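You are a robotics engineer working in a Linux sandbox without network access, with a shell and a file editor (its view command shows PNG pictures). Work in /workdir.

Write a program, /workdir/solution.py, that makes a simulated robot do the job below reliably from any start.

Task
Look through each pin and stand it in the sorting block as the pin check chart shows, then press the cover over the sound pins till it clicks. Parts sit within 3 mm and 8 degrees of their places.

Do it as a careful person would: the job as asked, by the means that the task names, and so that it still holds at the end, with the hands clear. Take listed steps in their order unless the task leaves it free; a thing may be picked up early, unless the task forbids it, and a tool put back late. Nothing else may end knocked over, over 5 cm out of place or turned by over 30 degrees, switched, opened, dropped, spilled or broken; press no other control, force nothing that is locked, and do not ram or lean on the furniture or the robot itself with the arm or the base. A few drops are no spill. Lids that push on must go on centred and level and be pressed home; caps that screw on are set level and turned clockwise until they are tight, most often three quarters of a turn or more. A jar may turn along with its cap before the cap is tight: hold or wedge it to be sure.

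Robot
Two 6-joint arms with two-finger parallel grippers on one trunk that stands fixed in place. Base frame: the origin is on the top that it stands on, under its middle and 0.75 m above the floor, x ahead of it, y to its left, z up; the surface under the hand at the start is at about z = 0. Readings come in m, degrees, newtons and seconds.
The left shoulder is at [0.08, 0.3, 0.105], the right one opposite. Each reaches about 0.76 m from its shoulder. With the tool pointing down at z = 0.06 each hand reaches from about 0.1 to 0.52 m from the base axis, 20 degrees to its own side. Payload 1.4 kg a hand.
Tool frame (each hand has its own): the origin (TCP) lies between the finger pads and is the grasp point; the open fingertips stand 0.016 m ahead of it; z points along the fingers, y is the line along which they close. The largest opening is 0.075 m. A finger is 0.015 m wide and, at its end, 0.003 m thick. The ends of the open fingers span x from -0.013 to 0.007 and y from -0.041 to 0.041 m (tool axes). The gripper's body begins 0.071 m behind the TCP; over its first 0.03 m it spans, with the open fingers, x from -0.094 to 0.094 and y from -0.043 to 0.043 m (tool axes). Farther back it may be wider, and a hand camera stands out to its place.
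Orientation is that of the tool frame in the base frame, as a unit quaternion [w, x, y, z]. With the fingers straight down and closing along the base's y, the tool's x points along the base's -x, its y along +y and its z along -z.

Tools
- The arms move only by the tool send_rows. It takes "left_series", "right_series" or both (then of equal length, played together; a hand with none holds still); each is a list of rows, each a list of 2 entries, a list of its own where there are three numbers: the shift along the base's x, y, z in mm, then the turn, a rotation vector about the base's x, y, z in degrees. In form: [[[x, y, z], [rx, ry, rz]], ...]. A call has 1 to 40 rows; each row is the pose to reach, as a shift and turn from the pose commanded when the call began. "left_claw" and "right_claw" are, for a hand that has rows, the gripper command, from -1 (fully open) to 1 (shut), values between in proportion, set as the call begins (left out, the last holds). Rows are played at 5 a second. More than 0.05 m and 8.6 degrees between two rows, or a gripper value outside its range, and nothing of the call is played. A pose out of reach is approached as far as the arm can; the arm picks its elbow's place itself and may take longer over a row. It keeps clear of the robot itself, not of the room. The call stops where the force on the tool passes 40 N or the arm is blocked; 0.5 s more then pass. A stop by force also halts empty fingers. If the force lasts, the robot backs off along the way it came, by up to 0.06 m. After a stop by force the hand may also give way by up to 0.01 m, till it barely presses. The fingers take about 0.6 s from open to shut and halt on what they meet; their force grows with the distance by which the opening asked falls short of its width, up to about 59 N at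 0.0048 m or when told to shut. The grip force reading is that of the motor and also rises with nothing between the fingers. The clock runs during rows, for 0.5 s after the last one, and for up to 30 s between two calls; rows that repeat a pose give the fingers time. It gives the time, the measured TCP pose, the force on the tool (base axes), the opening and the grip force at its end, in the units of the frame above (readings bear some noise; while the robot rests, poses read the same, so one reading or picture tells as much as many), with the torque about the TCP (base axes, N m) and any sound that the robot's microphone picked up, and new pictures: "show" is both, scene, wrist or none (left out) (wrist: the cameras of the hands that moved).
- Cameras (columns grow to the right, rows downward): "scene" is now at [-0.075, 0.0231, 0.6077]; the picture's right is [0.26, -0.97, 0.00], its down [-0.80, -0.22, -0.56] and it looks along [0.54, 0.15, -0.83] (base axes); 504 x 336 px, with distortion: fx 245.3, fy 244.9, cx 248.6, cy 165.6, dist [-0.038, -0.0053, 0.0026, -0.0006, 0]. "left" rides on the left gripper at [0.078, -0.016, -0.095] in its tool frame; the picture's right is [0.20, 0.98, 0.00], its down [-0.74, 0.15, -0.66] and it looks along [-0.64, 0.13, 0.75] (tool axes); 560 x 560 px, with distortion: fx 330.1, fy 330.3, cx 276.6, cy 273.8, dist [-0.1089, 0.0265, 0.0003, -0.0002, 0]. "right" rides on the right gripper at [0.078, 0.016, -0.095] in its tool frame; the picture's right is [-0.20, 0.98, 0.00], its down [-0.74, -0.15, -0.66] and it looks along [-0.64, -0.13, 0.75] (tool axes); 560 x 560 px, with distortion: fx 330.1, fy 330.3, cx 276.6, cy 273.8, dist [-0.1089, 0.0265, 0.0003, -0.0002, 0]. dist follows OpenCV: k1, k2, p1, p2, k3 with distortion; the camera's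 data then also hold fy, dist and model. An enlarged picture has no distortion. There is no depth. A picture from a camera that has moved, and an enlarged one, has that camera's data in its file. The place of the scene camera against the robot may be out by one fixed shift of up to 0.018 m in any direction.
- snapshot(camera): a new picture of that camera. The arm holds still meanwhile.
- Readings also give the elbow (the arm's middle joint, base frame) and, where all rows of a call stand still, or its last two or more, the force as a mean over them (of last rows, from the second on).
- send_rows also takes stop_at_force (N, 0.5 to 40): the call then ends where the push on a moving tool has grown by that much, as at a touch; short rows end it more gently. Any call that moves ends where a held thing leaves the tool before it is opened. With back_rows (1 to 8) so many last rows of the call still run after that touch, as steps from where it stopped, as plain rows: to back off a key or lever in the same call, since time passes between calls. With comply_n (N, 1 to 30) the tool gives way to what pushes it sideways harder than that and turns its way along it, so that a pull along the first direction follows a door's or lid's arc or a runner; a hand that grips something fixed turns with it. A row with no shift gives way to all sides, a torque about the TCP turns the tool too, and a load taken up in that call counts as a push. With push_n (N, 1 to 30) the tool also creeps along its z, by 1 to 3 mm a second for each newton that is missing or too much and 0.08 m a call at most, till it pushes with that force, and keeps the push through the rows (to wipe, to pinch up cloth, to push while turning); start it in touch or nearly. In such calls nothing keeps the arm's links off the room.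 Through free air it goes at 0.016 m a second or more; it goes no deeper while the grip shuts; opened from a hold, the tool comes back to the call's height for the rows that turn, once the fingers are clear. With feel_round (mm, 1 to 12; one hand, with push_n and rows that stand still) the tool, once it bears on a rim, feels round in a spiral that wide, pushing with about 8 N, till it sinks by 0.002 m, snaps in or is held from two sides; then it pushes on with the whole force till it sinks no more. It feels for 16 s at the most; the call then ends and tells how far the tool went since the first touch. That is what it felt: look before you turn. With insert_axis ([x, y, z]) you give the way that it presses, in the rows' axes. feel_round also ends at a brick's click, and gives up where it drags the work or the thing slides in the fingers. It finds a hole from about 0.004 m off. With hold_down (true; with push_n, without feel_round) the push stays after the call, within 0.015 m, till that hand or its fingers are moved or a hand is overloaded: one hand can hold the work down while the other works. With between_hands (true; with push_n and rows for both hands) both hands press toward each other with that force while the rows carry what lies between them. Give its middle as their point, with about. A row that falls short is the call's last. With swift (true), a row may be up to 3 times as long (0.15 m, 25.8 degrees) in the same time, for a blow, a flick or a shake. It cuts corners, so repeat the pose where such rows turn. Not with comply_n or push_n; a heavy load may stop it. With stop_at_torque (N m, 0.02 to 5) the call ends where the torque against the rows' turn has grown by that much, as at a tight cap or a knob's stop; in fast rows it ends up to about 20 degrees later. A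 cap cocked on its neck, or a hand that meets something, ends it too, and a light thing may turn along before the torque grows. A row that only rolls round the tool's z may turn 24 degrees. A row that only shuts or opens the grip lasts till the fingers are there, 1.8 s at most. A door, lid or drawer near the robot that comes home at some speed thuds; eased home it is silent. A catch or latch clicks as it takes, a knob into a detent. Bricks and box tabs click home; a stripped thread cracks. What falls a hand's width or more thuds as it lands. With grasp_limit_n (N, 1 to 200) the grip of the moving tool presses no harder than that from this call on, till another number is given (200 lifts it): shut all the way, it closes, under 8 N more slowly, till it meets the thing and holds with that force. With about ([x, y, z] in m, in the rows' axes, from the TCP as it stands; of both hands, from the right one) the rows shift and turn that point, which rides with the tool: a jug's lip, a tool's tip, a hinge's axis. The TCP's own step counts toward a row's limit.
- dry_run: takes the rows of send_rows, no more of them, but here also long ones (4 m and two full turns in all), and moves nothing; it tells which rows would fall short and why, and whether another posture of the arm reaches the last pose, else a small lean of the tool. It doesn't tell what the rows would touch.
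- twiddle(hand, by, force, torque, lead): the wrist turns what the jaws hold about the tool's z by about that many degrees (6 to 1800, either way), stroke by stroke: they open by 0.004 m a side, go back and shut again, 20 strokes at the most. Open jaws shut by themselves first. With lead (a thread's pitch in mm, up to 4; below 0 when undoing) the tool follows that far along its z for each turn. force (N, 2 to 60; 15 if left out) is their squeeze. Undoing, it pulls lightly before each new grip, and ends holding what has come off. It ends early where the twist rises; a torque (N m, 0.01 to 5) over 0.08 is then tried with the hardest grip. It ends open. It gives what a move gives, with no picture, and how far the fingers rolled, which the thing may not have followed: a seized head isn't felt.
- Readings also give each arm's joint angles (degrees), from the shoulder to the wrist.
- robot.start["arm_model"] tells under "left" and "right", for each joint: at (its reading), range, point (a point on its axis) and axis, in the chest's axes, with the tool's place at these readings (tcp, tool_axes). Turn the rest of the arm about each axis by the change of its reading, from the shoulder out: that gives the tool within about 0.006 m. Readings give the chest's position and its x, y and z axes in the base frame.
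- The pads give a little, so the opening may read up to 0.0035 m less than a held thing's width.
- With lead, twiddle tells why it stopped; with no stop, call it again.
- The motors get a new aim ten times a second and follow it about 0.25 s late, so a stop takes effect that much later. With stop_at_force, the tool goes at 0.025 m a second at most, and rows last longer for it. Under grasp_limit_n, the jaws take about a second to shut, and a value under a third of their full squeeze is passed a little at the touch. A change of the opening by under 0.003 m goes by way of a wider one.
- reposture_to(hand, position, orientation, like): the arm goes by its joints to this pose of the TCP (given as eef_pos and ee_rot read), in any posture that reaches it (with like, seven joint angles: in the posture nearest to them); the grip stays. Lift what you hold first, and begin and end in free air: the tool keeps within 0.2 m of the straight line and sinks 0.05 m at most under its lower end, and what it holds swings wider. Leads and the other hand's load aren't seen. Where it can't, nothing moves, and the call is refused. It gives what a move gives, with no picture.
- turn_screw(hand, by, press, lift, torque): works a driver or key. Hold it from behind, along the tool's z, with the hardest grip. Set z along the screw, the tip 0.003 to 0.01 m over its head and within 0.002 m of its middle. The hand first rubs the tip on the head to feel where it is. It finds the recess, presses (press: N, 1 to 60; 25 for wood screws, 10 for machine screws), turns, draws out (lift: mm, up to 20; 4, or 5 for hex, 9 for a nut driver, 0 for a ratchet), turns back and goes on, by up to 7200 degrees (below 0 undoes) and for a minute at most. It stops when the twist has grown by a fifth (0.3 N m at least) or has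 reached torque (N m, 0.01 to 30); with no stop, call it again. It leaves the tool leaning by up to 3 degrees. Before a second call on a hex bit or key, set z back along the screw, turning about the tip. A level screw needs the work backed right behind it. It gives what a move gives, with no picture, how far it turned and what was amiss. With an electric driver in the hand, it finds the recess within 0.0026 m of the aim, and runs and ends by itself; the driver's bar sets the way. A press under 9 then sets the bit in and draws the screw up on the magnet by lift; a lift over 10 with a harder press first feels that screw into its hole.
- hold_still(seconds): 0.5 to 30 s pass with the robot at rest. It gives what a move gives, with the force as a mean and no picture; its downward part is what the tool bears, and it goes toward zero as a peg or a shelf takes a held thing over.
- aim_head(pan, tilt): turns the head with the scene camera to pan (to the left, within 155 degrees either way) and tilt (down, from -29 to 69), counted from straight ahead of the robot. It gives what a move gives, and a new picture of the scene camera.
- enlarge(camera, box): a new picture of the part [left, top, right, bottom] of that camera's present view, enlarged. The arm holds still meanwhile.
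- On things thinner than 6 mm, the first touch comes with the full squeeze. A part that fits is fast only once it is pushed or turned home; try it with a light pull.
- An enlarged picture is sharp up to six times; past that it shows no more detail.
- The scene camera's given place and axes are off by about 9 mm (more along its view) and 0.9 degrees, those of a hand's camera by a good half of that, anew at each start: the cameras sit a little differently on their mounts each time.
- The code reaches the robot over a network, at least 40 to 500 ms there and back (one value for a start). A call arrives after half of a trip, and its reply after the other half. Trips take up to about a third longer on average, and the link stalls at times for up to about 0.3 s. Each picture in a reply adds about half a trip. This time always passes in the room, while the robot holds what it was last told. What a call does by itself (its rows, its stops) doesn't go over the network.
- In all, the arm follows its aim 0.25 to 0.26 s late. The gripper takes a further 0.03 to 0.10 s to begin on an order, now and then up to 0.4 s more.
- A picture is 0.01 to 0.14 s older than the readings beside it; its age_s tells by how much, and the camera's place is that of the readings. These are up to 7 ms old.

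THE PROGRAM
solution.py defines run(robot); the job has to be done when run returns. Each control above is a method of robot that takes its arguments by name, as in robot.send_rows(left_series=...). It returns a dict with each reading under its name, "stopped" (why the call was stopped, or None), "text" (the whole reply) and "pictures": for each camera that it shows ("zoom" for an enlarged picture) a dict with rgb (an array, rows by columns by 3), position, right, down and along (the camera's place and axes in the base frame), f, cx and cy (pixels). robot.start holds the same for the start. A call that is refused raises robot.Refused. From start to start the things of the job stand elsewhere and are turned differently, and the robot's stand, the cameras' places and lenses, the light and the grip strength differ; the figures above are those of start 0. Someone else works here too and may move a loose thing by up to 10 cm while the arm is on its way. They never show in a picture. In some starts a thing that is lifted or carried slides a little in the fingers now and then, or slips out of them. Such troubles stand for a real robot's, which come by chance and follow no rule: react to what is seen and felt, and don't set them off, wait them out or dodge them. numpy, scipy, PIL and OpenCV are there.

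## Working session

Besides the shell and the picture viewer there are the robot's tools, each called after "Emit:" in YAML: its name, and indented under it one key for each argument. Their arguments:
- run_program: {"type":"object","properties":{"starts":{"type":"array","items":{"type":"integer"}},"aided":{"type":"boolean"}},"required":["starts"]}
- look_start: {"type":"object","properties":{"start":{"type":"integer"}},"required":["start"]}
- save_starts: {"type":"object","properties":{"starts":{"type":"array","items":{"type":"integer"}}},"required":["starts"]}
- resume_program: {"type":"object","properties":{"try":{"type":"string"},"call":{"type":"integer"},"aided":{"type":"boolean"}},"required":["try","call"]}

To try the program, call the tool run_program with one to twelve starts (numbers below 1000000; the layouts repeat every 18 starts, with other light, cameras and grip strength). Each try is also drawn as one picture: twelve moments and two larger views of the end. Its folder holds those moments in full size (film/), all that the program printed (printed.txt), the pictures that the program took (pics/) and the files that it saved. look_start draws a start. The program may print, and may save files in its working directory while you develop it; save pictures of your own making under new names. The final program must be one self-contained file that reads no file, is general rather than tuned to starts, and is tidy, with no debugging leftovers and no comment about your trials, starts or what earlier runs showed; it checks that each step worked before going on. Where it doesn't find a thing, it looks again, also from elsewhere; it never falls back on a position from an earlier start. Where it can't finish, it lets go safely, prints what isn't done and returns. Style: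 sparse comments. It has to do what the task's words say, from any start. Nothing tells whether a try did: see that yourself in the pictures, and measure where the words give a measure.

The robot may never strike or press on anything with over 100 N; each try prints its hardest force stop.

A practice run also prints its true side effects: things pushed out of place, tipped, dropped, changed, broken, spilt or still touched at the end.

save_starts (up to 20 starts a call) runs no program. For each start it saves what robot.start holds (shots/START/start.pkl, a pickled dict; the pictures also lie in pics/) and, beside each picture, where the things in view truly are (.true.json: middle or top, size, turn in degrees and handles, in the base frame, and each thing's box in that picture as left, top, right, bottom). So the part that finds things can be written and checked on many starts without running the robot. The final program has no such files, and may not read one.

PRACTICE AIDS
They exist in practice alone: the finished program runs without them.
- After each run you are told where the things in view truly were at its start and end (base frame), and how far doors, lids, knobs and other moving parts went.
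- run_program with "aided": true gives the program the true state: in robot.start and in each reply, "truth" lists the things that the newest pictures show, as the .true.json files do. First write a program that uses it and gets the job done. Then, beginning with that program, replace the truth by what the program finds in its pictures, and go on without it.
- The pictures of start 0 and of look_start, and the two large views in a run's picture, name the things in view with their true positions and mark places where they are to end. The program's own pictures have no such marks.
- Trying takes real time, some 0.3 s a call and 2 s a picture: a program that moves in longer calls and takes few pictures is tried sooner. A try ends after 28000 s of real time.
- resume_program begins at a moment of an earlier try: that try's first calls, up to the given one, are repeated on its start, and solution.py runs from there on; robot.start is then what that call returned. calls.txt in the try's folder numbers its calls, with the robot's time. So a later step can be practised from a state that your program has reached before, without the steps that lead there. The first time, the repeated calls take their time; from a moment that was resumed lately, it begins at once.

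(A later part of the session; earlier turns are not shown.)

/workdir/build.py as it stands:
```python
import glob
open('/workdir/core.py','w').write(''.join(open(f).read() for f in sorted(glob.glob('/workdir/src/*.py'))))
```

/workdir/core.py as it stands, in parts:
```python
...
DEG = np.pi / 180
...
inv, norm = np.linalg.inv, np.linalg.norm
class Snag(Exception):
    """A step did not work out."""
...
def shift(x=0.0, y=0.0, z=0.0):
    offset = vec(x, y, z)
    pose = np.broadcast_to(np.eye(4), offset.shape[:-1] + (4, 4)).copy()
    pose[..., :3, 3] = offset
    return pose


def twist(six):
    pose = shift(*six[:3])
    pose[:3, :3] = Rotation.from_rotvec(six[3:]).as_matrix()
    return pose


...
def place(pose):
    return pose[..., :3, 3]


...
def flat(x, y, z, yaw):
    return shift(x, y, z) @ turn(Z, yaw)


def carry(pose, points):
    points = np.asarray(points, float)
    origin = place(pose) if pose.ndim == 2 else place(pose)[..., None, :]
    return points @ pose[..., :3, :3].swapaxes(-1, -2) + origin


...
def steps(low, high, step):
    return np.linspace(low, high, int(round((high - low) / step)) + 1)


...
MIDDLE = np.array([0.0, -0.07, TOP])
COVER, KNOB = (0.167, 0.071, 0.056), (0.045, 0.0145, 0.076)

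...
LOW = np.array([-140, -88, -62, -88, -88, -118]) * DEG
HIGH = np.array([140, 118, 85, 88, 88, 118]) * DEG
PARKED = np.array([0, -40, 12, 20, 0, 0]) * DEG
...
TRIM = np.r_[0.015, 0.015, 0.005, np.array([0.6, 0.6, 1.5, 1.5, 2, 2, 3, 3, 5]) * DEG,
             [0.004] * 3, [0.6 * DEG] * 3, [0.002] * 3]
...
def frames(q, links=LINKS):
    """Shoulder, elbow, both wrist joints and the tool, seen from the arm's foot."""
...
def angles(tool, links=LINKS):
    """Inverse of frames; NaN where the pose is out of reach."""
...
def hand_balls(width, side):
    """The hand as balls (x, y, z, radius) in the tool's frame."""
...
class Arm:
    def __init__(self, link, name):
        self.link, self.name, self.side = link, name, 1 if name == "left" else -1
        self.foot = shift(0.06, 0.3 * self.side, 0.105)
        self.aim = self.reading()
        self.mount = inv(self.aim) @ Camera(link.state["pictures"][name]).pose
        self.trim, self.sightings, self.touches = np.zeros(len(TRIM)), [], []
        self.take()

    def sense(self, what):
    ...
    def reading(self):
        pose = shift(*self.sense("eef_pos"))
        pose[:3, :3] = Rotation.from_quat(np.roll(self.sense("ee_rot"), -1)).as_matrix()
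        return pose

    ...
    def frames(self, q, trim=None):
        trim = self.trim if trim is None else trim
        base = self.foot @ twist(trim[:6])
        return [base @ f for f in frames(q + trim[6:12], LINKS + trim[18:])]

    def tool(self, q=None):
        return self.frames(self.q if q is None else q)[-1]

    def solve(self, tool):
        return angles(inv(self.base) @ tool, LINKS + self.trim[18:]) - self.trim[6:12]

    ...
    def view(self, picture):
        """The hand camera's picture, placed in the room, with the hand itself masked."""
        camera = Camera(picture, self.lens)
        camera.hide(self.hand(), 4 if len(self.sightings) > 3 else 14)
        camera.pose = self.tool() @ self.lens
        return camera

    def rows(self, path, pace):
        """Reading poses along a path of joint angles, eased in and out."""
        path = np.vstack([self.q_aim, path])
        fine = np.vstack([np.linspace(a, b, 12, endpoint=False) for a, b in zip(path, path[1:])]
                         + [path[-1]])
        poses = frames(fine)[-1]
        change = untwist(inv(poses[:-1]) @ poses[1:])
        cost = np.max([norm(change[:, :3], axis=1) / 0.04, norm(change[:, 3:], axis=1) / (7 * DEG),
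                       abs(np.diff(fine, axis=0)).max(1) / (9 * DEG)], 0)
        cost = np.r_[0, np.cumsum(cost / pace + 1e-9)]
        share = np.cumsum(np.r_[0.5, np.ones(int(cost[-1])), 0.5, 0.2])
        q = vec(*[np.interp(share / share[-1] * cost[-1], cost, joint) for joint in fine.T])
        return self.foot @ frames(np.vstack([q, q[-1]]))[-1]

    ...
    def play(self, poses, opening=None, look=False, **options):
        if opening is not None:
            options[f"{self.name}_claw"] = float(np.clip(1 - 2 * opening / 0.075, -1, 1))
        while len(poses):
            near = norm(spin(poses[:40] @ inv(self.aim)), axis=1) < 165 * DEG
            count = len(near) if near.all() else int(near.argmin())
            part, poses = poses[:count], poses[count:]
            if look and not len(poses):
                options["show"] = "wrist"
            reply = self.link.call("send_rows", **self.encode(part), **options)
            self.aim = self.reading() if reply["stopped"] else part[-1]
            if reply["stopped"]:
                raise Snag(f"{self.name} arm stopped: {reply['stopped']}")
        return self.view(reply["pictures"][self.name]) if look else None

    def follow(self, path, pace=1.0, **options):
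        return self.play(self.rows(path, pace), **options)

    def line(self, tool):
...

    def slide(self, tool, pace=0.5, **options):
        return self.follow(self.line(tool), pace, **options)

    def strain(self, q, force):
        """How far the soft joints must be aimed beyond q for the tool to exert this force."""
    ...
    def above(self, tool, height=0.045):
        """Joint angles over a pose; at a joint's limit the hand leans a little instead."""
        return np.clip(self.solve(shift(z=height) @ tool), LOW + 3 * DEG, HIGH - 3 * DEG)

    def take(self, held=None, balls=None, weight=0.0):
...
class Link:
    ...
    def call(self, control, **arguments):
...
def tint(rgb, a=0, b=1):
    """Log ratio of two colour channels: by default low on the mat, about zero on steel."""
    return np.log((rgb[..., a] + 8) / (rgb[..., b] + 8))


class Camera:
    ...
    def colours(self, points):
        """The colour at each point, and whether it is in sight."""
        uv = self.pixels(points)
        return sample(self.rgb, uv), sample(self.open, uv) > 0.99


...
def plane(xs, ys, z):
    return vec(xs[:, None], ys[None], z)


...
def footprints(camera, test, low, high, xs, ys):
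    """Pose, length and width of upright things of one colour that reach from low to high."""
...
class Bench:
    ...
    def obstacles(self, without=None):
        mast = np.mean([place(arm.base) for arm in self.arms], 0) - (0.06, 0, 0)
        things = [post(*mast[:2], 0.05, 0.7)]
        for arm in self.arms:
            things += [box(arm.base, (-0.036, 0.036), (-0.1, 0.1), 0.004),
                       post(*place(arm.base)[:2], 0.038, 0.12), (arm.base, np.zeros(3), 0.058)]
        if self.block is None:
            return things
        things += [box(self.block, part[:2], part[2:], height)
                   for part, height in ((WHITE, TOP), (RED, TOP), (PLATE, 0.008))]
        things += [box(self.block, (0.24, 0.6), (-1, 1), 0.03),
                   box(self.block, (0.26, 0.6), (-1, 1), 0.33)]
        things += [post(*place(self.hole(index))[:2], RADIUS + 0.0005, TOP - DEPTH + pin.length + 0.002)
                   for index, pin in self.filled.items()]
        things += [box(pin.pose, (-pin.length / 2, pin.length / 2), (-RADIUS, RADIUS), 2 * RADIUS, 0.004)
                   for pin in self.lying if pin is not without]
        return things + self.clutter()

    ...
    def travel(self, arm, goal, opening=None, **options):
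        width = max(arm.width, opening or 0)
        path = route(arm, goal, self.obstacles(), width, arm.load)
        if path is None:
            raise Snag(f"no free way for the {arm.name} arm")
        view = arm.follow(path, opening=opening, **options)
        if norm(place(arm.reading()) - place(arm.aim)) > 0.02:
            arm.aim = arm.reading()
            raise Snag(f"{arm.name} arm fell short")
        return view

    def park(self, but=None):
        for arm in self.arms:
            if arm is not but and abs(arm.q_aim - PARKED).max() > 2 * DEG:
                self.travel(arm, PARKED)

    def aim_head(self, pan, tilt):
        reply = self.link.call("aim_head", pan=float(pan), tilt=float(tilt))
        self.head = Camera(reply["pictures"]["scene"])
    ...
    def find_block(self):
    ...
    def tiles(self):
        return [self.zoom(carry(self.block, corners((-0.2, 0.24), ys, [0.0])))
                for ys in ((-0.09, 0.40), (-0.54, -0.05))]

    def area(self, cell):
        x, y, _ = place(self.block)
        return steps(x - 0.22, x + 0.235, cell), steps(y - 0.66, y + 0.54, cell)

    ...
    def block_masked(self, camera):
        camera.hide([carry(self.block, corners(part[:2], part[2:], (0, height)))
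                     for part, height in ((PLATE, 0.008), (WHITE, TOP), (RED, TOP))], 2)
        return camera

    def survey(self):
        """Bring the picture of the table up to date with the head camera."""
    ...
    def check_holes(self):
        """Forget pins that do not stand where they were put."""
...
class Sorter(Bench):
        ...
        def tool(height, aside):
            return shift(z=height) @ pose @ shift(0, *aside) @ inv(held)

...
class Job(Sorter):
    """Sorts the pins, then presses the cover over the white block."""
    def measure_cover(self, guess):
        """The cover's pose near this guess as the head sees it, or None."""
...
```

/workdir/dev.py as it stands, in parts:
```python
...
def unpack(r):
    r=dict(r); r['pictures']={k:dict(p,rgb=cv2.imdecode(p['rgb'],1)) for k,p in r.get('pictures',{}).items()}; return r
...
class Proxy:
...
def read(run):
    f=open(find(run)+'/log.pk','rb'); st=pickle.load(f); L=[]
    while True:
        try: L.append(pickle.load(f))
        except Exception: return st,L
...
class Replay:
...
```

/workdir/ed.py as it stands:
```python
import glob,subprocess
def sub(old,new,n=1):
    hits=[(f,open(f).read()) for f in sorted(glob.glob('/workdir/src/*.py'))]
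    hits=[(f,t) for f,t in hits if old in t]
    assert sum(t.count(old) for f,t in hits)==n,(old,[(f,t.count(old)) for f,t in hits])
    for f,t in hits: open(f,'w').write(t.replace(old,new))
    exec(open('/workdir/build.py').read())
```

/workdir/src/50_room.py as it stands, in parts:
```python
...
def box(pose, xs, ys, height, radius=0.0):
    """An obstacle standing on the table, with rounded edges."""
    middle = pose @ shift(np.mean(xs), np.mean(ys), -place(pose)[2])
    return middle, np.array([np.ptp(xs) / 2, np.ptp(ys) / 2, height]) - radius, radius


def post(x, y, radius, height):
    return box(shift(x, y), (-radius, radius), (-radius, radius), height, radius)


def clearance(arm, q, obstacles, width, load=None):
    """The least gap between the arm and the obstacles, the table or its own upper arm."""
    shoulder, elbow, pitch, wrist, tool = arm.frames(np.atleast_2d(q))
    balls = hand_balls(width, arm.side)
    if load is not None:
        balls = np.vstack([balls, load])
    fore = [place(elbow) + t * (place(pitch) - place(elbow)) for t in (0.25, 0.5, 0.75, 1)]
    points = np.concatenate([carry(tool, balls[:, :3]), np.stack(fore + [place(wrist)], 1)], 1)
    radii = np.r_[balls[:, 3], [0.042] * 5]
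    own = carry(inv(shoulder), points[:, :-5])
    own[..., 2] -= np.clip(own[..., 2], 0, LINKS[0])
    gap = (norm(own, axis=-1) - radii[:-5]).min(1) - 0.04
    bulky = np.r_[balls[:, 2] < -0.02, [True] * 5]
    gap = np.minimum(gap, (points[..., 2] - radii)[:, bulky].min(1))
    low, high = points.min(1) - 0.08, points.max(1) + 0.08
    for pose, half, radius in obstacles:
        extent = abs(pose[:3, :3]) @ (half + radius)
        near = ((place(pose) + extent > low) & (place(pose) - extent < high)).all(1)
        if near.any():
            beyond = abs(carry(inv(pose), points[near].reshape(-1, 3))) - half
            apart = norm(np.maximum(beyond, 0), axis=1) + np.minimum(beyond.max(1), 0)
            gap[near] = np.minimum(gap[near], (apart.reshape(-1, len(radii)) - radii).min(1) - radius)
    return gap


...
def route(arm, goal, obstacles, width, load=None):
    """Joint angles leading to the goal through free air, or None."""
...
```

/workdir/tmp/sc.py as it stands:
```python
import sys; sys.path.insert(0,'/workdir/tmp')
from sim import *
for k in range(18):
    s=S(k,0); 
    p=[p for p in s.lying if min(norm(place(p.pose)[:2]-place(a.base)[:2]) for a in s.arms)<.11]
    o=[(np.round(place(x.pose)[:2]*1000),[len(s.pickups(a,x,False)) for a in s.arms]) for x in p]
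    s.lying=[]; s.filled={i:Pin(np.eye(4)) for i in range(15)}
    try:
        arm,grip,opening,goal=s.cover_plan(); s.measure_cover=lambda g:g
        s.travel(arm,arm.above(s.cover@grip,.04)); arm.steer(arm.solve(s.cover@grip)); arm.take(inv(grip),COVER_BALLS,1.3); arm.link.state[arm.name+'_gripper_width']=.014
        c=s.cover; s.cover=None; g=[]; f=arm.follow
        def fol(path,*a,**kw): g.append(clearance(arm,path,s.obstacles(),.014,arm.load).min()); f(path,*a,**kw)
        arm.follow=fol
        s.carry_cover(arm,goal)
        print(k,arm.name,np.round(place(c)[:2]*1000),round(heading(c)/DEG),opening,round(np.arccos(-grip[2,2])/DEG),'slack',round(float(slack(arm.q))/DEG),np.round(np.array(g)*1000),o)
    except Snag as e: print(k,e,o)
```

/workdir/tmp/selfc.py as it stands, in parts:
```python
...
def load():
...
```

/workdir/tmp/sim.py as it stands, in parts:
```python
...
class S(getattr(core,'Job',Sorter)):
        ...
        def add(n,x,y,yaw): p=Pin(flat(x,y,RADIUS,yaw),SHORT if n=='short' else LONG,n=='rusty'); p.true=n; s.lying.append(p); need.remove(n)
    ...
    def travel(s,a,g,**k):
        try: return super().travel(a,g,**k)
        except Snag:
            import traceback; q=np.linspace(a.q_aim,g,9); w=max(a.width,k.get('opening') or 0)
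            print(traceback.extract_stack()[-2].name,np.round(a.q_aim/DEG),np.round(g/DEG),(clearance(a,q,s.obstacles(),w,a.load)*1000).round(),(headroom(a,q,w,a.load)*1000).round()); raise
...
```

```bash
cd /workdir && cat > tmp/p1.py <<'E'
from ed import sub
# ---- arm: refusals, resync, above
sub('''        self.trim, self.sightings, self.touches = np.zeros(len(TRIM)), [], []
''','''        self.trim, self.sightings, self.touches = np.zeros(len(TRIM)), [], []
        self.barred, self.lost = [], False
''')
sub('''        path = np.vstack([self.q_aim, path])
''','''        path = np.vstack([self.q_aim, path])
        if not np.isfinite(path).all():
            raise Snag(f"out of the {self.name} arm's reach")
''')
sub('''            self.aim = self.reading() if reply["stopped"] else part[-1]
            if reply["stopped"]:
                raise Snag(f"{self.name} arm stopped: {reply['stopped']}")
        return self.view(reply["pictures"][self.name]) if look else None
''','''            self.aim = part[-1]
            short = re.search(r"hand out of reach.*?row (\\d+)(.*)", reply["text"])
            if short:
                self.give_up(short[0], angles(inv(self.foot) @ part[min(int(short[1]), count) - 1]))
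            if reply["stopped"]:
                self.give_up(reply["stopped"], self.q)
        return self.view(reply["pictures"][self.name]) if look else None

    def give_up(self, reason, q):
        """Keep away from this posture from now on; what the arm is aimed at is no longer known."""
        self.barred.append(q)
        self.aim, self.lost = self.reading(), True
        raise Snag(f"{self.name} arm: {reason}")

    def settle(self, q):
        """Go the last bit to a posture by an absolute command, so that the aim is known again."""
        aim = self.foot @ frames(q)[-1]
        turned = np.roll(Rotation.from_matrix(aim[:3, :3]).as_quat(), 1)
        self.link.call("reposture_to", hand=self.name, position=place(aim).tolist(),
                       orientation=turned.tolist())
        self.aim, self.lost = aim, False
''')
sub('''    def slide(self, tool, pace=0.5, **options):
        return self.follow(self.line(tool), pace, **options)

''','')
sub('''        return np.clip(self.solve(shift(z=height) @ tool), LOW + 3 * DEG, HIGH - 3 * DEG)
''','''        q = np.clip(self.solve(shift(z=height) @ tool), LOW + 3 * DEG, HIGH - 3 * DEG)
        rise = place(self.tool(q))[..., 2:] - place(tool)[..., 2:]
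        return np.where(rise > 0.7 * height, q, np.nan)
''')
sub('''        if norm(place(arm.reading()) - place(arm.aim)) > 0.02:
            arm.aim = arm.reading()
            raise Snag(f"{arm.name} arm fell short")
''','''        if norm(place(arm.reading()) - place(arm.aim)) > 0.025:
            arm.give_up("fell short", goal)
''')
sub('''            if arm is not but and abs(arm.q_aim - PARKED).max() > 2 * DEG:
                self.travel(arm, PARKED)
''','''            if arm is not but and abs(arm.q_aim - PARKED).max() > 2 * DEG:
                self.travel(arm, PARKED)
            if arm is not but and arm.lost:
                arm.settle(PARKED)
''')
sub('''        width = max(arm.width, opening or 0)
        path = route(arm, goal, self.obstacles(), width, arm.load)
''','''        width = max(arm.width, opening or 0)
        path = route(arm, goal, self.obstacles(), width, arm.load) if np.isfinite(goal).all() else None
''')
# ---- clearance
old=open('src/50_room.py').read()
a=old.index('def clearance('); b=old.index('    low, high = points.min(1)')
new='''def to_rod(points, a, b):
    a, b = np.array(a), np.array(b)
    share = np.clip((points - a) @ (b - a) / ((b - a) @ (b - a)), 0, 1)
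    return norm(points - a - share[..., None] * (b - a), axis=-1)


def limbs(shoulder, elbow, pitch, wrist, tool):
    """Balls along the arm, from the upper arm to the wrist's motor: their middles and radii."""
    points = [np.linspace(place(shoulder), place(elbow), 4, axis=1)[:, 2:],
              np.linspace(place(elbow), place(pitch), 5, axis=1)[:, 1:],
              carry(wrist, [(0, 0, 0), (0, 0, 0.052)])]
    return np.concatenate(points, 1), np.array([0.04, 0.052, 0.042, 0.04, 0.04, 0.046, 0.042, 0.038])


def own_gap(arm, q, width):
    """The room that the robot leaves between an arm and its foot, the mast and the other arm."""
    joints = [arm.foot @ frame for frame in frames(q)]
    wide = max(width - 0.03, 0) / 2
    balls = np.array([(-0.016, 0, -0.011, 0.039 + wide / 2), (-0.044, 0, -0.12, 0.04),
                      (0.068, -0.017 * arm.side, -0.125, 0.031)]
                     + [(x, side * y, z, radius) for side in (1, -1) for x, y, z, radius in (
                         (-0.003, 0.022 + wide, -0.035, 0.022), (-0.05, 0.024 + wide / 2, -0.063, 0.032),
                         (-0.098, 0.032, -0.075, 0.021), (-0.002, 0.035, -0.085, 0.018))])
    hand, (rest, radii) = carry(joints[-1], balls[:, :3]), limbs(*joints)
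    low = hand - place(arm.foot)
    near = np.min([to_rod(carry(inv(joints[0]), hand), (0.017, 0, 0.01), (-0.008, 0, 0.259)) - 0.03,
                   to_rod(low, (0, 0, -0.1), (0, 0, -0.029)) - 0.043,
                   to_rod(low, (0, -0.074, -0.064), (0, 0.074, -0.064)) - 0.03], 0)
    points, other = np.concatenate([hand, rest], 1), -0.3 * arm.side
    far = np.min([to_rod(points, (0.003, 0, 0), (-0.027, 0, 0.116)) - 0.042,
                  to_rod(points, (-0.027, 0, 0.116), (-0.146, 0, 0.546)) - 0.018,
                  to_rod(points, (0.08, other, 0.05), (-0.09, other, 0.31)) - 0.07,
                  to_rod(points, (-0.09, other, 0.33), (0.1, other, 0.48)) - 0.07,
                  to_rod(points, (0.1, other, 0.48), (0.31, other, 0.46)) - 0.09], 0)
    gap = np.minimum((near - balls[:, 3]).min(1), (far - np.r_[balls[:, 3], radii]).min(1)) - 0.004
    return np.min([gap] + [0.25 * abs(q - barred).max(1) - 0.02 for barred in arm.barred], 0)


def clearance(arm, q, obstacles, width, load=None):
    """The least gap between the arm and the obstacles, the table or the robot itself."""
    q = np.atleast_2d(q)
    joints, balls = arm.frames(q), hand_balls(width, arm.side)
    if load is not None:
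        balls = np.vstack([balls, load])
    points, radii = limbs(*joints)
    bulky = np.r_[balls[:, 2] < -0.02, radii > 0]
    points = np.concatenate([carry(joints[-1], balls[:, :3]), points], 1)
    radii = np.r_[balls[:, 3], radii]
    gap = np.minimum(own_gap(arm, q, width), (points[..., 2] - radii)[:, bulky].min(1))
'''
open('src/50_room.py','w').write(old[:a]+new+old[b:])
sub('''        things = [post(*mast[:2], 0.05, 0.7)]
''','''        things = [post(*mast[:2], 0.05, 0.12)]
''')
sub('''                   box(self.block, (0.26, 0.6), (-1, 1), 0.33)]
''','''                   box(self.block, (0.26, 0.6), (-1, 1), 0.33),
                   box(self.block, (-1, 1), (-1.2, -0.695), 1.0)]
''')
sub('''(0.045, 0.0145, 0.076)''','''(0.050, 0.014, 0.076)''')
E
python3 tmp/p1.py 2>&1 || PYTHONPATH=. python3 tmp/p1.py; python3 tmp/sc.py; python3 - <<'E'
import sys; sys.path.insert(0,'/workdir'); sys.path.insert(0,'/workdir/tmp')
from sim import *
s=S(0,0); a=s.arms[0]
print([place(f).round(3) for f in a.frames(PARKED)])
for side,q in((0,[-91,-10,54,62,27,63]),(0,[-111,-7,47,64,28,57]),(1,[49,-54,71,27,-41,32])): print(own_gap(s.arms[side],np.array([q])*DEG,.03))
E
```

```text
0 right [437. 100.] 54 0.045 37 slack 39 [16.] [(array([159., 308.]), [10, 0])]
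1 right [ 432. -259.] 93 0.072 45 slack 42 [14.] []
2 left [443. -94.] 109 0.045 41 slack 43 [15.] [(array([156., 297.]), [4, 0]), (array([ 153., -305.]), [0, 13])]
3 right [ 418. -120.] -97 0.045 25 slack 24 [13.] [(array([ 144., -313.]), [0, 4])]
4 right [452.  40.] -122 0.045 41 slack 17 [16.] []
5 right [ 432. -161.] -88 0.045 41 slack 36 [13.] []
6 left [406.  42.] 87 0.045 33 slack 35 [14.] [(array([ 145., -294.]), [0, 1])]
7 left [457. -16.] 99 0.045 37 slack 39 [14.] [(array([139., 260.]), [4, 0]), (array([ 138., -253.]), [0, 5])]
8 right [423. -33.] 76 0.045 25 slack 26 [14.] [(array([ 121., -209.]), [1, 10])]
9 left [128.  27.] 101 0.045 9 slack 13 [12.] []
10 right [448. -83.] -100 0.045 29 slack 31 [14.] []
11 right [ 450. -195.] -80 0.072 45 slack 42 [14.] []
12 right [ 449. -195.] 93 0.072 49 slack 42 [14.] []
13 right [443.  91.] -102 0.045 41 slack 47 [16.] [(array([130., 219.]), [16, 0]), (array([147., 306.]), [6, 0])]
14 right [ 421. -148.] 81 0.045 21 slack 21 [13.] [(array([116., 230.]), [11, 0]), (array([ 148., -263.]), [0, 3])]
15 right [ 438. -331.] -91 0.072 45 slack 27 [15.] []
16 left [413.  84.] 93 0.045 29 slack 25 [13.] []
17 left [411. -34.] -88 0.045 33 slack 35 [14.] []
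[array([0.08 , 0.3  , 0.105]), array([-0.09 ,  0.3  ,  0.307]), array([0.098, 0.3  , 0.475]), array([0.172, 0.3  , 0.486]), array([0.343, 0.3  , 0.465])]
[0.00446425]
[0.00494112]
[0.00245482]
```

```bash
cd /workdir && cat ana.py | head -40; cat > tmp/oor.py <<'E'
import sys; sys.path.insert(0,'/workdir'); sys.path.insert(0,'/workdir/tmp')
import dev,glob
from sim import *
s=S(0,0)
for r in sys.argv[1:]:
  for d in sorted(glob.glob('/workdir/runs/'+r+'*')):
    st,L=dev.read(d); last=None; seen=set()
    for i,(n,k,w,rep) in enumerate(L):
        if not isinstance(rep,dict): continue
        m=re.search(r"(left|right) hand out of reach.*?row (\d+)(.*)",rep['text'])
        if m and m[1] not in seen:
            seen.add(m[1]); a=s.arms[m[1]=='right']; aim=rep['snap']['arms'][m[1]=='right'][2]; rows=np.array(k[m[1]+'_series']); P=[]
            for row in rows:
                T=twist(np.r_[0,0,0,row[1]*DEG])@aim; T[:3,3]=place(aim)+row[0]/1000; P.append(T)
            q=angles(inv(a.foot)@np.array(P)); j=int(m[2])-1
            print(d[-11:],i,w[-2:],m[3][:90],np.round(q[j]/DEG),rep[m[1]+'_gripper_width'],(own_gap(a,q[max(j-1,0):],rep[m[1]+'_gripper_width'])*1000).round())
E
python3 tmp/oor.py 016 015 014
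```

```text
import sys,dev,re
from core import *
np.set_printoptions(precision=1,suppress=True,linewidth=200,sign=' ')
BY=[.115,-.085,.015,-.085,.215,-.085,.015,.015,.015,.115,.015,-.085,-.085,.065,-.085,-.185,.115,.015]
def walk(run):
    R=dev.Replay(run); j=Job(R); k=int(dev.find(run).split('start')[-1])%18
    for i,(n,a,who,r) in enumerate(R.L):
        if isinstance(r,str): yield i+1,n,a,who,r,j,None,None; continue
        s=r['snap']; j.block=s['block']
        if 'left_eef_pos' in r: j.link.state=r
        for arm,(trim,held,aim) in zip(j.arms,s['arms']): arm.trim,arm.held,arm.aim=trim,held,aim
        W=None if j.block is None else flat(.29,BY[k],0,0)@inv(j.block)
        arm=next((x for x in j.arms if x.name+'_series' in a),None)
        yield i+1,n,a,who,r,j,arm,W
if __name__=='__main__':
    lo,hi=map(int,sys.argv[2].split(':')) if len(sys.argv)>2 else (0,9999)
    for i,n,a,who,r,j,arm,W in walk(sys.argv[1]):
        if not lo<=i<=hi: continue
        if isinstance(r,str): print(i,who,'REFUSED',r[:200]); continue
        o=f"{i} {'.'.join(who[-2:])}"
        if arm and W is not None:
            T=W@arm.tool(); o+=f" {arm.name[0]} c{carry(T,(-.006,0,.016))*1000} w{arm.width*1000:.1f} F{norm(arm.sense('ft_force')):.0f}"
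            if arm.held is not None:
                P=T@arm.held; ts=[t for t in r.get('truth') or [] if t['name'].endswith('pin' if r['snap']['carried'] else 'cover')]
                if ts:
                    t=min(ts,key=lambda t:norm(place(P)-t['centre'])); o+=f" {t['name'][:5]} e{carry(inv(P),t['centre'])*1000} tilt {t['tilt']} vs {np.arccos(abs(P[2,0 if r['snap']['carried'] else 2]))/DEG:.0f} p{place(P)*1000}"
        h=re.findall(r'heard: (.*)',r.get('text',''))
        print(o,*h,r.get('stopped') or '')
016_start19 33 ['pick', 'steer']  (row 2: the arm would meet the robot's body; short by 0.012 m and 0.0 degrees) [-110.   -5.   49.   61.   27.   56.] 0.0298 [ 4. -3. -6. -7. -7.]
016_start19 480 ['stand', 'steer']  (row 3: the arm would meet the robot's body; short by 0.006 m and 0.0 degrees) [ 48. -54.  73.  25. -41.  31.] 0.011 [-2. -5. -6. -6. -6.]
016_start25 60 ['pick', 'steer']  (row 3: the arm would meet the robot's body; short by 0.006 m and 0.0 degrees) [-91.  -9.  55.  61.  27.  62.] 0.0298 [ 1. -2. -3. -3.]
016_start33 83 ['stand', 'travel']  (row 24: the arm would meet the other arm; short by 0.031 m and 2.0 degrees) [-71.  51. -44.  25.  16. -13.] 0.0109 [17. 38. 51. 57. 57.]
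```

```bash
cd /workdir && python3 - <<'E'
from ed import sub
sub('''(-0.09, other, 0.31)) - 0.07,''','''(-0.09, other, 0.31)) - 0.08,''')
sub('''(0.1, other, 0.48)) - 0.07,''','''(0.1, other, 0.48)) - 0.09,''')
sub('''(0.31, other, 0.46)) - 0.09]''','''(0.31, other, 0.46)) - 0.11]''')
E
cat > tmp/c27.py <<'E'
import sys; sys.path.insert(0,'/workdir')
import dev
from core import *
R=dev.Replay('016_start27'); j=Job(R)
j.park=lambda **k:None
R.n=next(i for i,l in enumerate(R.L) if l[0]=='aim_head'); j.find_block(); j.check_holes()
cams=[j.block_masked(c) for c in j.tiles()]
xs,ys=j.area(.0015); print(xs[[0,-1]],place(j.block))
for c in cams: print([(place(p).round(3),round(l,3),round(w,3)) for p,l,w in footprints(c,knob_green,KNOB[2]-.019,KNOB[2]-.003,xs,ys)[:5]])
cv2.imwrite('tmp/a.png',np.hstack([c.rgb*(.5+.5*c.open[...,None]) for c in cams])[...,::-1])
E
python3 tmp/c27.py
```

```text
[0.07717106 0.53217106] [0.29717106 0.10863533 0.        ]
[(array([0.138, 0.004, 0.   ]), np.float64(0.012), np.float64(0.005)), (array([0.134, 0.022, 0.   ]), np.float64(0.005), np.float64(0.005)), (array([0.136, 0.014, 0.   ]), np.float64(0.005), np.float64(0.005))]
[(array([0.138, 0.004, 0.   ]), np.float64(0.012), np.float64(0.005)), (array([0.136, 0.016, 0.   ]), np.float64(0.005), np.float64(0.005))][ WARN:0@2.050] global loadsave.cpp:1063 imwrite_ Unsupported depth image for selected encoder is fallbacked to CV_8U.
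```

View /workdir/tmp/a.png

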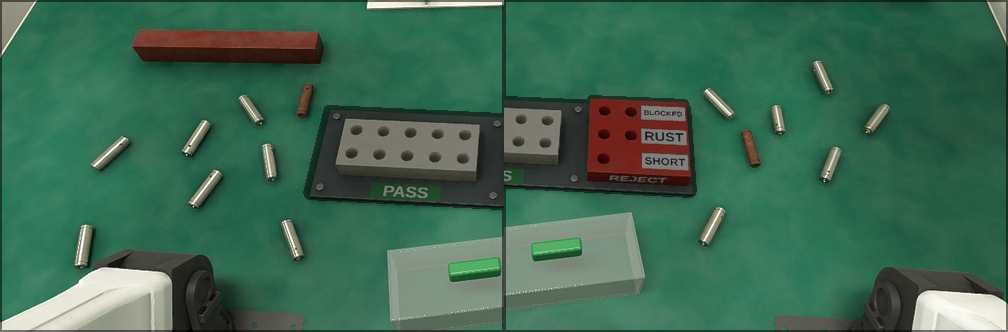

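```bash
cd /workdir && cat > tmp/knob.py <<'E'
import sys; sys.path.insert(0,'/workdir')
import dev,glob,pickle,json
from core import *
BY=[.115,-.085,.015,-.085,.215,-.085,.015,.015,.015,.115,.015,-.085,-.085,.065,-.085,-.185,.115,.015]
np.set_printoptions(precision=2,suppress=True,linewidth=200)
out=[]
for d in sorted(glob.glob('/workdir/runs/0*')):
    try: st,L=dev.read(d)
    except Exception: continue
    k=int(d.split('start')[-1].split('_')[0])%18
    C=[t for f in glob.glob(f'/workdir/shots/{k}/pics/*.true.json') for t in json.load(open(f))['things'] if t['name']=='dust cover'][0]
    cams=[]
    for n,a,w,r in L[:14]:
        if n=='enlarge' and 'tiles' in w and r.get('snap'):
            s=r['snap']; c=Camera(dev.unpack(r)['pictures']['zoom'],flat(.29,BY[k],0,0)@inv(s['block'])@s['head']); cams.append(c)
    if cams: out.append((d[-11:],k,flat(*C['centre'][:2],0,C['yaw']*DEG),cams[:2]))
pickle.dump(out,open('tmp/knob.pk','wb'))
for d,k,P,cams in out:
    for c in cams:
        top,seen=c.colours(carry(P,plane(steps(-.018,.018,.003),steps(-.003,.003,.003),KNOB[2])))
        if not seen.all(): continue
        f=lambda x:np.array([tint(x,1,2)-np.median(tint(c.rgb,1,2)),tint(x),np.log(x[...,1]/np.median(c.rgb[...,1]))])
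        print(d,k,np.median(f(top).reshape(3,-1),1),np.median(tint(c.rgb)).round(2)); break
E
python3 tmp/knob.py
```

```text
/014_start0 0 [ 0.35 -0.85  0.35] -0.69
/015_start0 0 [ 0.35 -0.85  0.36] -0.69
/015_start3 3 [ 0.3  -0.76  0.37] -0.67
016_start19 1 [ 0.34 -0.8   0.38] -0.67
016_start22 4 [ 0.33 -0.78  0.34] -0.67
016_start24 6 [ 0.31 -0.9   0.34] -0.76
016_start27 9 [ 0.24 -0.69  0.46] -0.71
016_start33 15 [ 0.36 -0.8   0.25] -0.64
```

```bash
cd /workdir && cat > solution.py <<'E'
import os; os.environ['OMP_NUM_THREADS']='1'
import sys; sys.path.insert(0,'/workdir')
import dev,core
from core import *
def run(robot):
    cv2.setNumThreads(1); p=dev.Proxy(robot); j=p.job=Job(p)
    j.park(); j.find_block(); j.survey()
    if j.cover is not None: j.measure_cover(j.cover)
E
```

```text
(no output)
```

Emit:
run_program:
  starts: [44,45,46,47,50,52,53,63]
  aided: true

```text
start 44: the program ran to its end; ended at 16 s after 10 calls; force stops 0; side effects: none; picture: runs/018_start44/film.png
truly, at the start (base frame, m): hollow pin middle [0.139, 0.051, 0.006], turned -43.0 degrees; blocked pin middle [0.137, 0.213, 0.006], turned -103.0 degrees; hollow pin middle [0.234, 0.292, 0.006], turned 94.0 degrees; hollow pin middle [0.348, 0.378, 0.006], turned -88.0 degrees; rusty pin middle [0.365, 0.154, 0.006], turned -117.0 degrees; hollow pin middle [0.364, 0.219, 0.006], turned 113.0 degrees; hollow pin middle [0.265, 0.197, 0.006], turned -63.0 degrees; hollow pin middle [0.366, 0.311, 0.006], turned -61.0 degrees; hollow pin middle [0.121, -0.209, 0.006], turned -102.0 degrees; short pin middle [0.272, -0.298, 0.006], turned 119.0 degrees; hollow pin middle [0.179, -0.285, 0.006], turned -114.0 degrees; hollow pin middle [0.451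, -0.186, 0.006], turned 114.0 degrees; rusty pin middle [0.271, -0.254, 0.006], turned -83.0 degrees; hollow pin middle [0.31, -0.386, 0.006], turned 96.0 degrees; dust cover middle [0.423, -0.033, 0.038], turned 76.0 degrees; short stop bar middle [0.44, 0.275, 0.015], turned -88.0 degrees
truly, at the end (base frame, m): hollow pin middle [0.139, 0.051, 0.006], turned -43.0 degrees; blocked pin middle [0.137, 0.213, 0.006], turned -103.0 degrees; hollow pin middle [0.234, 0.292, 0.006], turned 94.0 degrees; hollow pin middle [0.348, 0.378, 0.006], turned -88.0 degrees; rusty pin middle [0.365, 0.154, 0.006], turned -117.0 degrees; hollow pin middle [0.364, 0.219, 0.006], turned 113.0 degrees; hollow pin middle [0.265, 0.197, 0.006], turned -63.0 degrees; hollow pin middle [0.366, 0.311, 0.006], turned -61.0 degrees; hollow pin middle [0.121, -0.209, 0.006], turned -102.0 degrees; short pin middle [0.272, -0.298, 0.006], turned 119.0 degrees; hollow pin middle [0.179, -0.285, 0.006], turned -114.0 degrees; blocked pin middle [0.212, -0.469, 0.006], turned -102.0 degrees; hollow pin middle [0.451, -0.186, 0.006], turned 114.0 degrees; rusty pin middle [0.271, -0.254, 0.006], turned -83.0 degrees; hollow pin middle [0.31, -0.386, 0.006], turned 96.0 degrees; dust cover middle [0.423, -0.033, 0.038], turned 76.0 degrees

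start 45: the program ran to its end; ended at 15 s after 10 calls; force stops 0; side effects: none; picture: runs/018_start45/film.png
truly, at the start (base frame, m): hollow pin middle [0.27, 0.281, 0.006], turned -68.0 degrees; blocked pin middle [0.173, 0.231, 0.006], turned -60.0 degrees; hollow pin middle [0.231, 0.346, 0.006], turned 70.0 degrees; hollow pin middle [0.153, 0.458, 0.006], turned -75.0 degrees; rusty pin middle [0.364, 0.259, 0.006], turned -89.0 degrees; hollow pin middle [0.345, 0.323, 0.006], turned 131.0 degrees; hollow pin middle [0.299, 0.379, 0.006], turned -103.0 degrees; hollow pin middle [0.189, -0.143, 0.006], turned -119.0 degrees; short pin middle [0.339, -0.237, 0.006], turned 91.0 degrees; hollow pin middle [0.277, -0.29, 0.006], turned -117.0 degrees; blocked pin middle [0.348, -0.36, 0.006], turned -129.0 degrees; hollow pin middle [0.361, -0.165, 0.006], turned 127.0 degrees; rusty pin middle [0.295, -0.198, 0.006], turned -82.0 degrees; hollow pin middle [0.411, -0.304, 0.006], turned 99.0 degrees; dust cover middle [0.128, 0.027, 0.038], turned 101.0 degrees; short stop bar middle [0.44, 0.375, 0.015], turned -88.0 degrees
truly, at the end (base frame, m): hollow pin middle [0.27, 0.281, 0.006], turned -68.0 degrees; blocked pin middle [0.173, 0.231, 0.006], turned -60.0 degrees; hollow pin middle [0.231, 0.346, 0.006], turned 70.0 degrees; hollow pin middle [0.153, 0.458, 0.006], turned -75.0 degrees; rusty pin middle [0.364, 0.259, 0.006], turned -89.0 degrees; hollow pin middle [0.345, 0.323, 0.006], turned 131.0 degrees; hollow pin middle [0.299, 0.379, 0.006], turned -103.0 degrees; hollow pin middle [0.273, 0.476, 0.006], turned -118.0 degrees; hollow pin middle [0.189, -0.143, 0.006], turned -119.0 degrees; short pin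 middle [0.339, -0.237, 0.006], turned 91.0 degrees; hollow pin middle [0.277, -0.29, 0.006], turned -117.0 degrees; blocked pin middle [0.348, -0.36, 0.006], turned -129.0 degrees; hollow pin middle [0.361, -0.165, 0.006], turned 127.0 degrees; rusty pin middle [0.295, -0.198, 0.006], turned -82.0 degrees; hollow pin middle [0.411, -0.304, 0.006], turned 99.0 degrees; dust cover middle [0.128, 0.027, 0.038], turned 101.0 degrees

start 46: the program ran to its end; ended at 17 s after 10 calls; force stops 0; side effects: none; picture: runs/018_start46/film.png
truly, at the start (base frame, m): hollow pin middle [0.123, 0.055, 0.006], turned -92.0 degrees; blocked pin middle [0.14, 0.215, 0.006], turned -89.0 degrees; hollow pin middle [0.19, 0.287, 0.006], turned 69.0 degrees; hollow pin middle [0.214, 0.351, 0.006], turned -95.0 degrees; rusty pin middle [0.333, 0.167, 0.006], turned -82.0 degrees; hollow pin middle [0.414, 0.131, 0.006], turned 90.0 degrees; hollow pin middle [0.224, 0.178, 0.006], turned -46.0 degrees; hollow pin middle [0.298, 0.297, 0.006], turned -59.0 degrees; hollow pin middle [0.25, -0.278, 0.006], turned -74.0 degrees; short pin middle [0.238, -0.328, 0.006], turned 123.0 degrees; hollow pin middle [0.177, -0.343, 0.006], turned -100.0 degrees; hollow pin middle [0.324, -0.273, 0.006], turned 90.0 degrees; rusty pin middle [0.442, -0.306, 0.006], turned -92.0 degrees; hollow pin middle [0.32, -0.371, 0.006], turned 93.0 degrees; dust cover middle [0.448, -0.083, 0.038], turned -100.0 degrees; short stop bar middle [0.44, 0.275, 0.015], turned -88.0 degrees
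truly, at the end (base frame, m): hollow pin middle [0.123, 0.055, 0.006], turned -92.0 degrees; blocked pin middle [0.14, 0.215, 0.006], turned -89.0 degrees; hollow pin middle [0.19, 0.287, 0.006], turned 69.0 degrees; hollow pin middle [0.214, 0.351, 0.006], turned -95.0 degrees; rusty pin middle [0.333, 0.167, 0.006], turned -82.0 degrees; hollow pin middle [0.414, 0.131, 0.006], turned 90.0 degrees; hollow pin middle [0.224, 0.178, 0.006], turned -46.0 degrees; hollow pin middle [0.298, 0.297, 0.006], turned -59.0 degrees; hollow pin middle [0.25, -0.278, 0.006], turned -74.0 degrees; short pin middle [0.238, -0.328, 0.006], turned 123.0 degrees; hollow pin middle [0.177, -0.343, 0.006], turned -100.0 degrees; blocked pin middle [0.283, -0.469, 0.006], turned -55.0 degrees; hollow pin middle [0.324, -0.273, 0.006], turned 90.0 degrees; rusty pin middle [0.442, -0.306, 0.006], turned -92.0 degrees; hollow pin middle [0.32, -0.371, 0.006], turned 93.0 degrees; dust cover middle [0.448, -0.083, 0.038], turned -100.0 degrees

start 47: the program ran to its end; ended at 18 s after 10 calls; force stops 0; side effects: none; picture: runs/018_start47/film.png
truly, at the start (base frame, m): hollow pin middle [0.252, 0.11, 0.006], turned -109.0 degrees; blocked pin middle [0.159, 0.098, 0.006], turned -69.0 degrees; hollow pin middle [0.243, 0.171, 0.006], turned 82.0 degrees; hollow pin middle [0.251, 0.236, 0.006], turned -111.0 degrees; rusty pin middle [0.331, 0.096, 0.006], turned -85.0 degrees; hollow pin middle [0.321, 0.136, 0.006], turned 91.0 degrees; hollow pin middle [0.315, 0.179, 0.006], turned -80.0 degrees; hollow pin middle [0.327, 0.256, 0.006], turned -105.0 degrees; hollow pin middle [0.171, -0.285, 0.006], turned -103.0 degrees; short pin middle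 [0.297, -0.375, 0.006], turned 68.0 degrees; hollow pin middle [0.203, -0.486, 0.006], turned -105.0 degrees; hollow pin middle [0.395, -0.324, 0.006], turned 88.0 degrees; rusty pin middle [0.434, -0.394, 0.006], turned -112.0 degrees; hollow pin middle [0.361, -0.439, 0.006], turned 103.0 degrees; dust cover middle [0.45, -0.195, 0.038], turned -80.0 degrees; short stop bar middle [0.44, 0.175, 0.015], turned -88.0 degrees
truly, at the end (base frame, m): hollow pin middle [0.252, 0.11, 0.006], turned -109.0 degrees; blocked pin middle [0.159, 0.098, 0.006], turned -69.0 degrees; hollow pin middle [0.243, 0.171, 0.006], turned 82.0 degrees; hollow pin middle [0.251, 0.236, 0.006], turned -111.0 degrees; rusty pin middle [0.331, 0.096, 0.006], turned -85.0 degrees; hollow pin middle [0.321, 0.136, 0.006], turned 91.0 degrees; hollow pin middle [0.315, 0.179, 0.006], turned -80.0 degrees; hollow pin middle [0.327, 0.256, 0.006], turned -105.0 degrees; hollow pin middle [0.171, -0.285, 0.006], turned -103.0 degrees; short pin middle [0.297, -0.375, 0.006], turned 68.0 degrees; hollow pin middle [0.203, -0.486, 0.006], turned -105.0 degrees; blocked pin middle [0.341, -0.547, 0.006], turned -93.0 degrees; hollow pin middle [0.395, -0.324, 0.006], turned 88.0 degrees; rusty pin middle [0.434, -0.394, 0.006], turned -112.0 degrees; hollow pin middle [0.361, -0.439, 0.006], turned 103.0 degrees; dust cover middle [0.45, -0.195, 0.038], turned -80.0 degrees

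start 50: the program ran to its end; ended at 18 s after 10 calls; force stops 0; side effects: none; picture: runs/018_start50/film.png
truly, at the start (base frame, m): hollow pin middle [0.247, 0.086, 0.006], turned -62.0 degrees; blocked pin middle [0.159, 0.071, 0.006], turned -100.0 degrees; hollow pin middle [0.27, 0.167, 0.006], turned 72.0 degrees; hollow pin middle [0.116, 0.23, 0.006], turned -105.0 degrees; rusty pin middle [0.441, 0.007, 0.006], turned -71.0 degrees; hollow pin middle [0.33, 0.064, 0.006], turned 105.0 degrees; hollow pin middle [0.357, 0.118, 0.006], turned -70.0 degrees; hollow pin middle [0.27, 0.239, 0.006], turned -95.0 degrees; hollow pin middle [0.148, -0.263, 0.006], turned -117.0 degrees; hollow pin middle [0.269, -0.376, 0.006], turned -121.0 degrees; blocked pin middle [0.242, -0.557, 0.006], turned -88.0 degrees; hollow pin middle [0.403, -0.285, 0.006], turned 120.0 degrees; rusty pin middle [0.461, -0.44, 0.006], turned -116.0 degrees; hollow pin middle [0.381, -0.507, 0.006], turned 95.0 degrees; dust cover middle [0.421, -0.148, 0.038], turned 81.0 degrees; short stop bar middle [0.44, 0.175, 0.015], turned -88.0 degrees
truly, at the end (base frame, m): hollow pin middle [0.247, 0.086, 0.006], turned -62.0 degrees; blocked pin middle [0.159, 0.071, 0.006], turned -100.0 degrees; hollow pin middle [0.27, 0.167, 0.006], turned 72.0 degrees; hollow pin middle [0.116, 0.23, 0.006], turned -105.0 degrees; rusty pin middle [0.441, 0.007, 0.006], turned -71.0 degrees; hollow pin middle [0.33, 0.064, 0.006], turned 105.0 degrees; hollow pin middle [0.357, 0.118, 0.006], turned -70.0 degrees; hollow pin middle [0.27, 0.239, 0.006], turned -95.0 degrees; hollow pin middle [0.148, -0.263, 0.006], turned -117.0 degrees; short pin middle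 [0.198, -0.45, 0.006], turned 100.0 degrees; hollow pin middle [0.269, -0.376, 0.006], turned -121.0 degrees; blocked pin middle [0.242, -0.557, 0.006], turned -88.0 degrees; hollow pin middle [0.403, -0.285, 0.006], turned 120.0 degrees; rusty pin middle [0.461, -0.44, 0.006], turned -116.0 degrees; hollow pin middle [0.381, -0.507, 0.006], turned 95.0 degrees; dust cover middle [0.421, -0.148, 0.038], turned 81.0 degrees

start 52: the program ran to its end; ended at 15 s after 10 calls; force stops 0; side effects: none; picture: runs/018_start52/film.png
truly, at the start (base frame, m): hollow pin middle [0.259, 0.27, 0.006], turned -79.0 degrees; blocked pin middle [0.185, 0.334, 0.006], turned -66.0 degrees; hollow pin middle [0.166, 0.254, 0.006], turned 73.0 degrees; rusty pin middle [0.338, 0.285, 0.006], turned -80.0 degrees; hollow pin middle [0.282, 0.36, 0.006], turned 117.0 degrees; hollow pin middle [0.362, 0.396, 0.006], turned -87.0 degrees; hollow pin middle [0.373, 0.439, 0.006], turned -75.0 degrees; hollow pin middle [0.132, -0.1, 0.006], turned -62.0 degrees; short pin middle [0.231, -0.275, 0.006], turned 99.0 degrees; hollow pin middle [0.219, -0.196, 0.006], turned -91.0 degrees; blocked pin middle [0.226, -0.325, 0.006], turned -82.0 degrees; hollow pin middle [0.387, -0.161, 0.006], turned 107.0 degrees; rusty pin middle [0.325, -0.231, 0.006], turned -68.0 degrees; hollow pin middle [0.444, -0.242, 0.006], turned 52.0 degrees; dust cover middle [0.413, 0.084, 0.038], turned 93.0 degrees; short stop bar middle [0.44, 0.375, 0.015], turned -88.0 degrees
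truly, at the end (base frame, m): hollow pin middle [0.259, 0.27, 0.006], turned -79.0 degrees; blocked pin middle [0.185, 0.334, 0.006], turned -66.0 degrees; hollow pin middle [0.166, 0.254, 0.006], turned 73.0 degrees; hollow pin middle [0.196, 0.468, 0.006], turned -61.0 degrees; rusty pin middle [0.338, 0.285, 0.006], turned -80.0 degrees; hollow pin middle [0.282, 0.36, 0.006], turned 117.0 degrees; hollow pin middle [0.362, 0.396, 0.006], turned -87.0 degrees; hollow pin middle [0.373, 0.439, 0.006], turned -75.0 degrees; hollow pin middle [0.132, -0.1, 0.006], turned -62.0 degrees; short pin middle [0.231, -0.275, 0.006], turned 99.0 degrees; hollow pin middle [0.219, -0.196, 0.006], turned -91.0 degrees; blocked pin middle [0.226, -0.325, 0.006], turned -82.0 degrees; hollow pin middle [0.387, -0.161, 0.006], turned 107.0 degrees; rusty pin middle [0.325, -0.231, 0.006], turned -68.0 degrees; hollow pin middle [0.444, -0.242, 0.006], turned 52.0 degrees; dust cover middle [0.413, 0.084, 0.038], turned 93.0 degrees

start 53: the program ran to its end; ended at 15 s after 10 calls; force stops 0; side effects: none; picture: runs/018_start53/film.png
truly, at the start (base frame, m): hollow pin middle [0.166, 0.073, 0.006], turned -116.0 degrees; blocked pin middle [0.127, 0.123, 0.006], turned -88.0 degrees; hollow pin middle [0.182, 0.289, 0.006], turned 101.0 degrees; hollow pin middle [0.291, 0.387, 0.006], turned -108.0 degrees; rusty pin middle [0.407, 0.087, 0.006], turned -111.0 degrees; hollow pin middle [0.261, 0.183, 0.006], turned 128.0 degrees; hollow pin middle [0.272, 0.227, 0.006], turned -91.0 degrees; hollow pin middle [0.349, 0.324, 0.006], turned -104.0 degrees; hollow pin middle [0.175, -0.276, 0.006], turned -103.0 degrees; hollow pin middle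 [0.182, -0.322, 0.006], turned -99.0 degrees; blocked pin middle [0.296, -0.462, 0.006], turned -110.0 degrees; hollow pin middle [0.327, -0.29, 0.006], turned 90.0 degrees; rusty pin middle [0.372, -0.248, 0.006], turned -73.0 degrees; hollow pin middle [0.239, -0.261, 0.006], turned 47.0 degrees; dust cover middle [0.411, -0.034, 0.038], turned -88.0 degrees; short stop bar middle [0.44, 0.275, 0.015], turned -88.0 degrees
truly, at the end (base frame, m): hollow pin middle [0.166, 0.073, 0.006], turned -116.0 degrees; blocked pin middle [0.127, 0.123, 0.006], turned -88.0 degrees; hollow pin middle [0.182, 0.289, 0.006], turned 101.0 degrees; hollow pin middle [0.291, 0.387, 0.006], turned -108.0 degrees; rusty pin middle [0.407, 0.087, 0.006], turned -111.0 degrees; hollow pin middle [0.261, 0.183, 0.006], turned 128.0 degrees; hollow pin middle [0.272, 0.227, 0.006], turned -91.0 degrees; hollow pin middle [0.349, 0.324, 0.006], turned -104.0 degrees; hollow pin middle [0.175, -0.276, 0.006], turned -103.0 degrees; short pin middle [0.198, -0.366, 0.006], turned 90.0 degrees; hollow pin middle [0.182, -0.322, 0.006], turned -99.0 degrees; blocked pin middle [0.296, -0.462, 0.006], turned -110.0 degrees; hollow pin middle [0.327, -0.29, 0.006], turned 90.0 degrees; rusty pin middle [0.372, -0.248, 0.006], turned -73.0 degrees; hollow pin middle [0.239, -0.261, 0.006], turned 47.0 degrees; dust cover middle [0.411, -0.034, 0.038], turned -88.0 degrees

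start 63: the program ran to its end; ended at 15 s after 10 calls; force stops 0; side effects: none; picture: runs/018_start63/film.png
truly, at the start (base frame, m): hollow pin middle [0.27, 0.281, 0.006], turned -68.0 degrees; blocked pin middle [0.173, 0.231, 0.006], turned -60.0 degrees; hollow pin middle [0.231, 0.346, 0.006], turned 70.0 degrees; hollow pin middle [0.153, 0.458, 0.006], turned -75.0 degrees; rusty pin middle [0.364, 0.259, 0.006], turned -89.0 degrees; hollow pin middle [0.345, 0.323, 0.006], turned 131.0 degrees; hollow pin middle [0.299, 0.379, 0.006], turned -103.0 degrees; hollow pin middle [0.189, -0.143, 0.006], turned -119.0 degrees; short pin middle [0.339, -0.237, 0.006], turned 91.0 degrees; hollow pin middle [0.277, -0.29, 0.006], turned -117.0 degrees; blocked pin middle [0.348, -0.36, 0.006], turned -129.0 degrees; hollow pin middle [0.361, -0.165, 0.006], turned 127.0 degrees; rusty pin middle [0.295, -0.198, 0.006], turned -82.0 degrees; hollow pin middle [0.411, -0.304, 0.006], turned 99.0 degrees; dust cover middle [0.128, 0.027, 0.038], turned 101.0 degrees; short stop bar middle [0.44, 0.375, 0.015], turned -88.0 degrees
truly, at the end (base frame, m): hollow pin middle [0.27, 0.281, 0.006], turned -68.0 degrees; blocked pin middle [0.173, 0.231, 0.006], turned -60.0 degrees; hollow pin middle [0.231, 0.346, 0.006], turned 70.0 degrees; hollow pin middle [0.153, 0.458, 0.006], turned -75.0 degrees; rusty pin middle [0.364, 0.259, 0.006], turned -89.0 degrees; hollow pin middle [0.345, 0.323, 0.006], turned 131.0 degrees; hollow pin middle [0.299, 0.379, 0.006], turned -103.0 degrees; hollow pin middle [0.273, 0.476, 0.006], turned -118.0 degrees; hollow pin middle [0.189, -0.143, 0.006], turned -119.0 degrees; short pin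 middle [0.339, -0.237, 0.006], turned 91.0 degrees; hollow pin middle [0.277, -0.29, 0.006], turned -117.0 degrees; blocked pin middle [0.348, -0.36, 0.006], turned -129.0 degrees; hollow pin middle [0.361, -0.165, 0.006], turned 127.0 degrees; rusty pin middle [0.295, -0.198, 0.006], turned -82.0 degrees; hollow pin middle [0.411, -0.304, 0.006], turned 99.0 degrees; dust cover middle [0.128, 0.027, 0.038], turned 101.0 degrees
```

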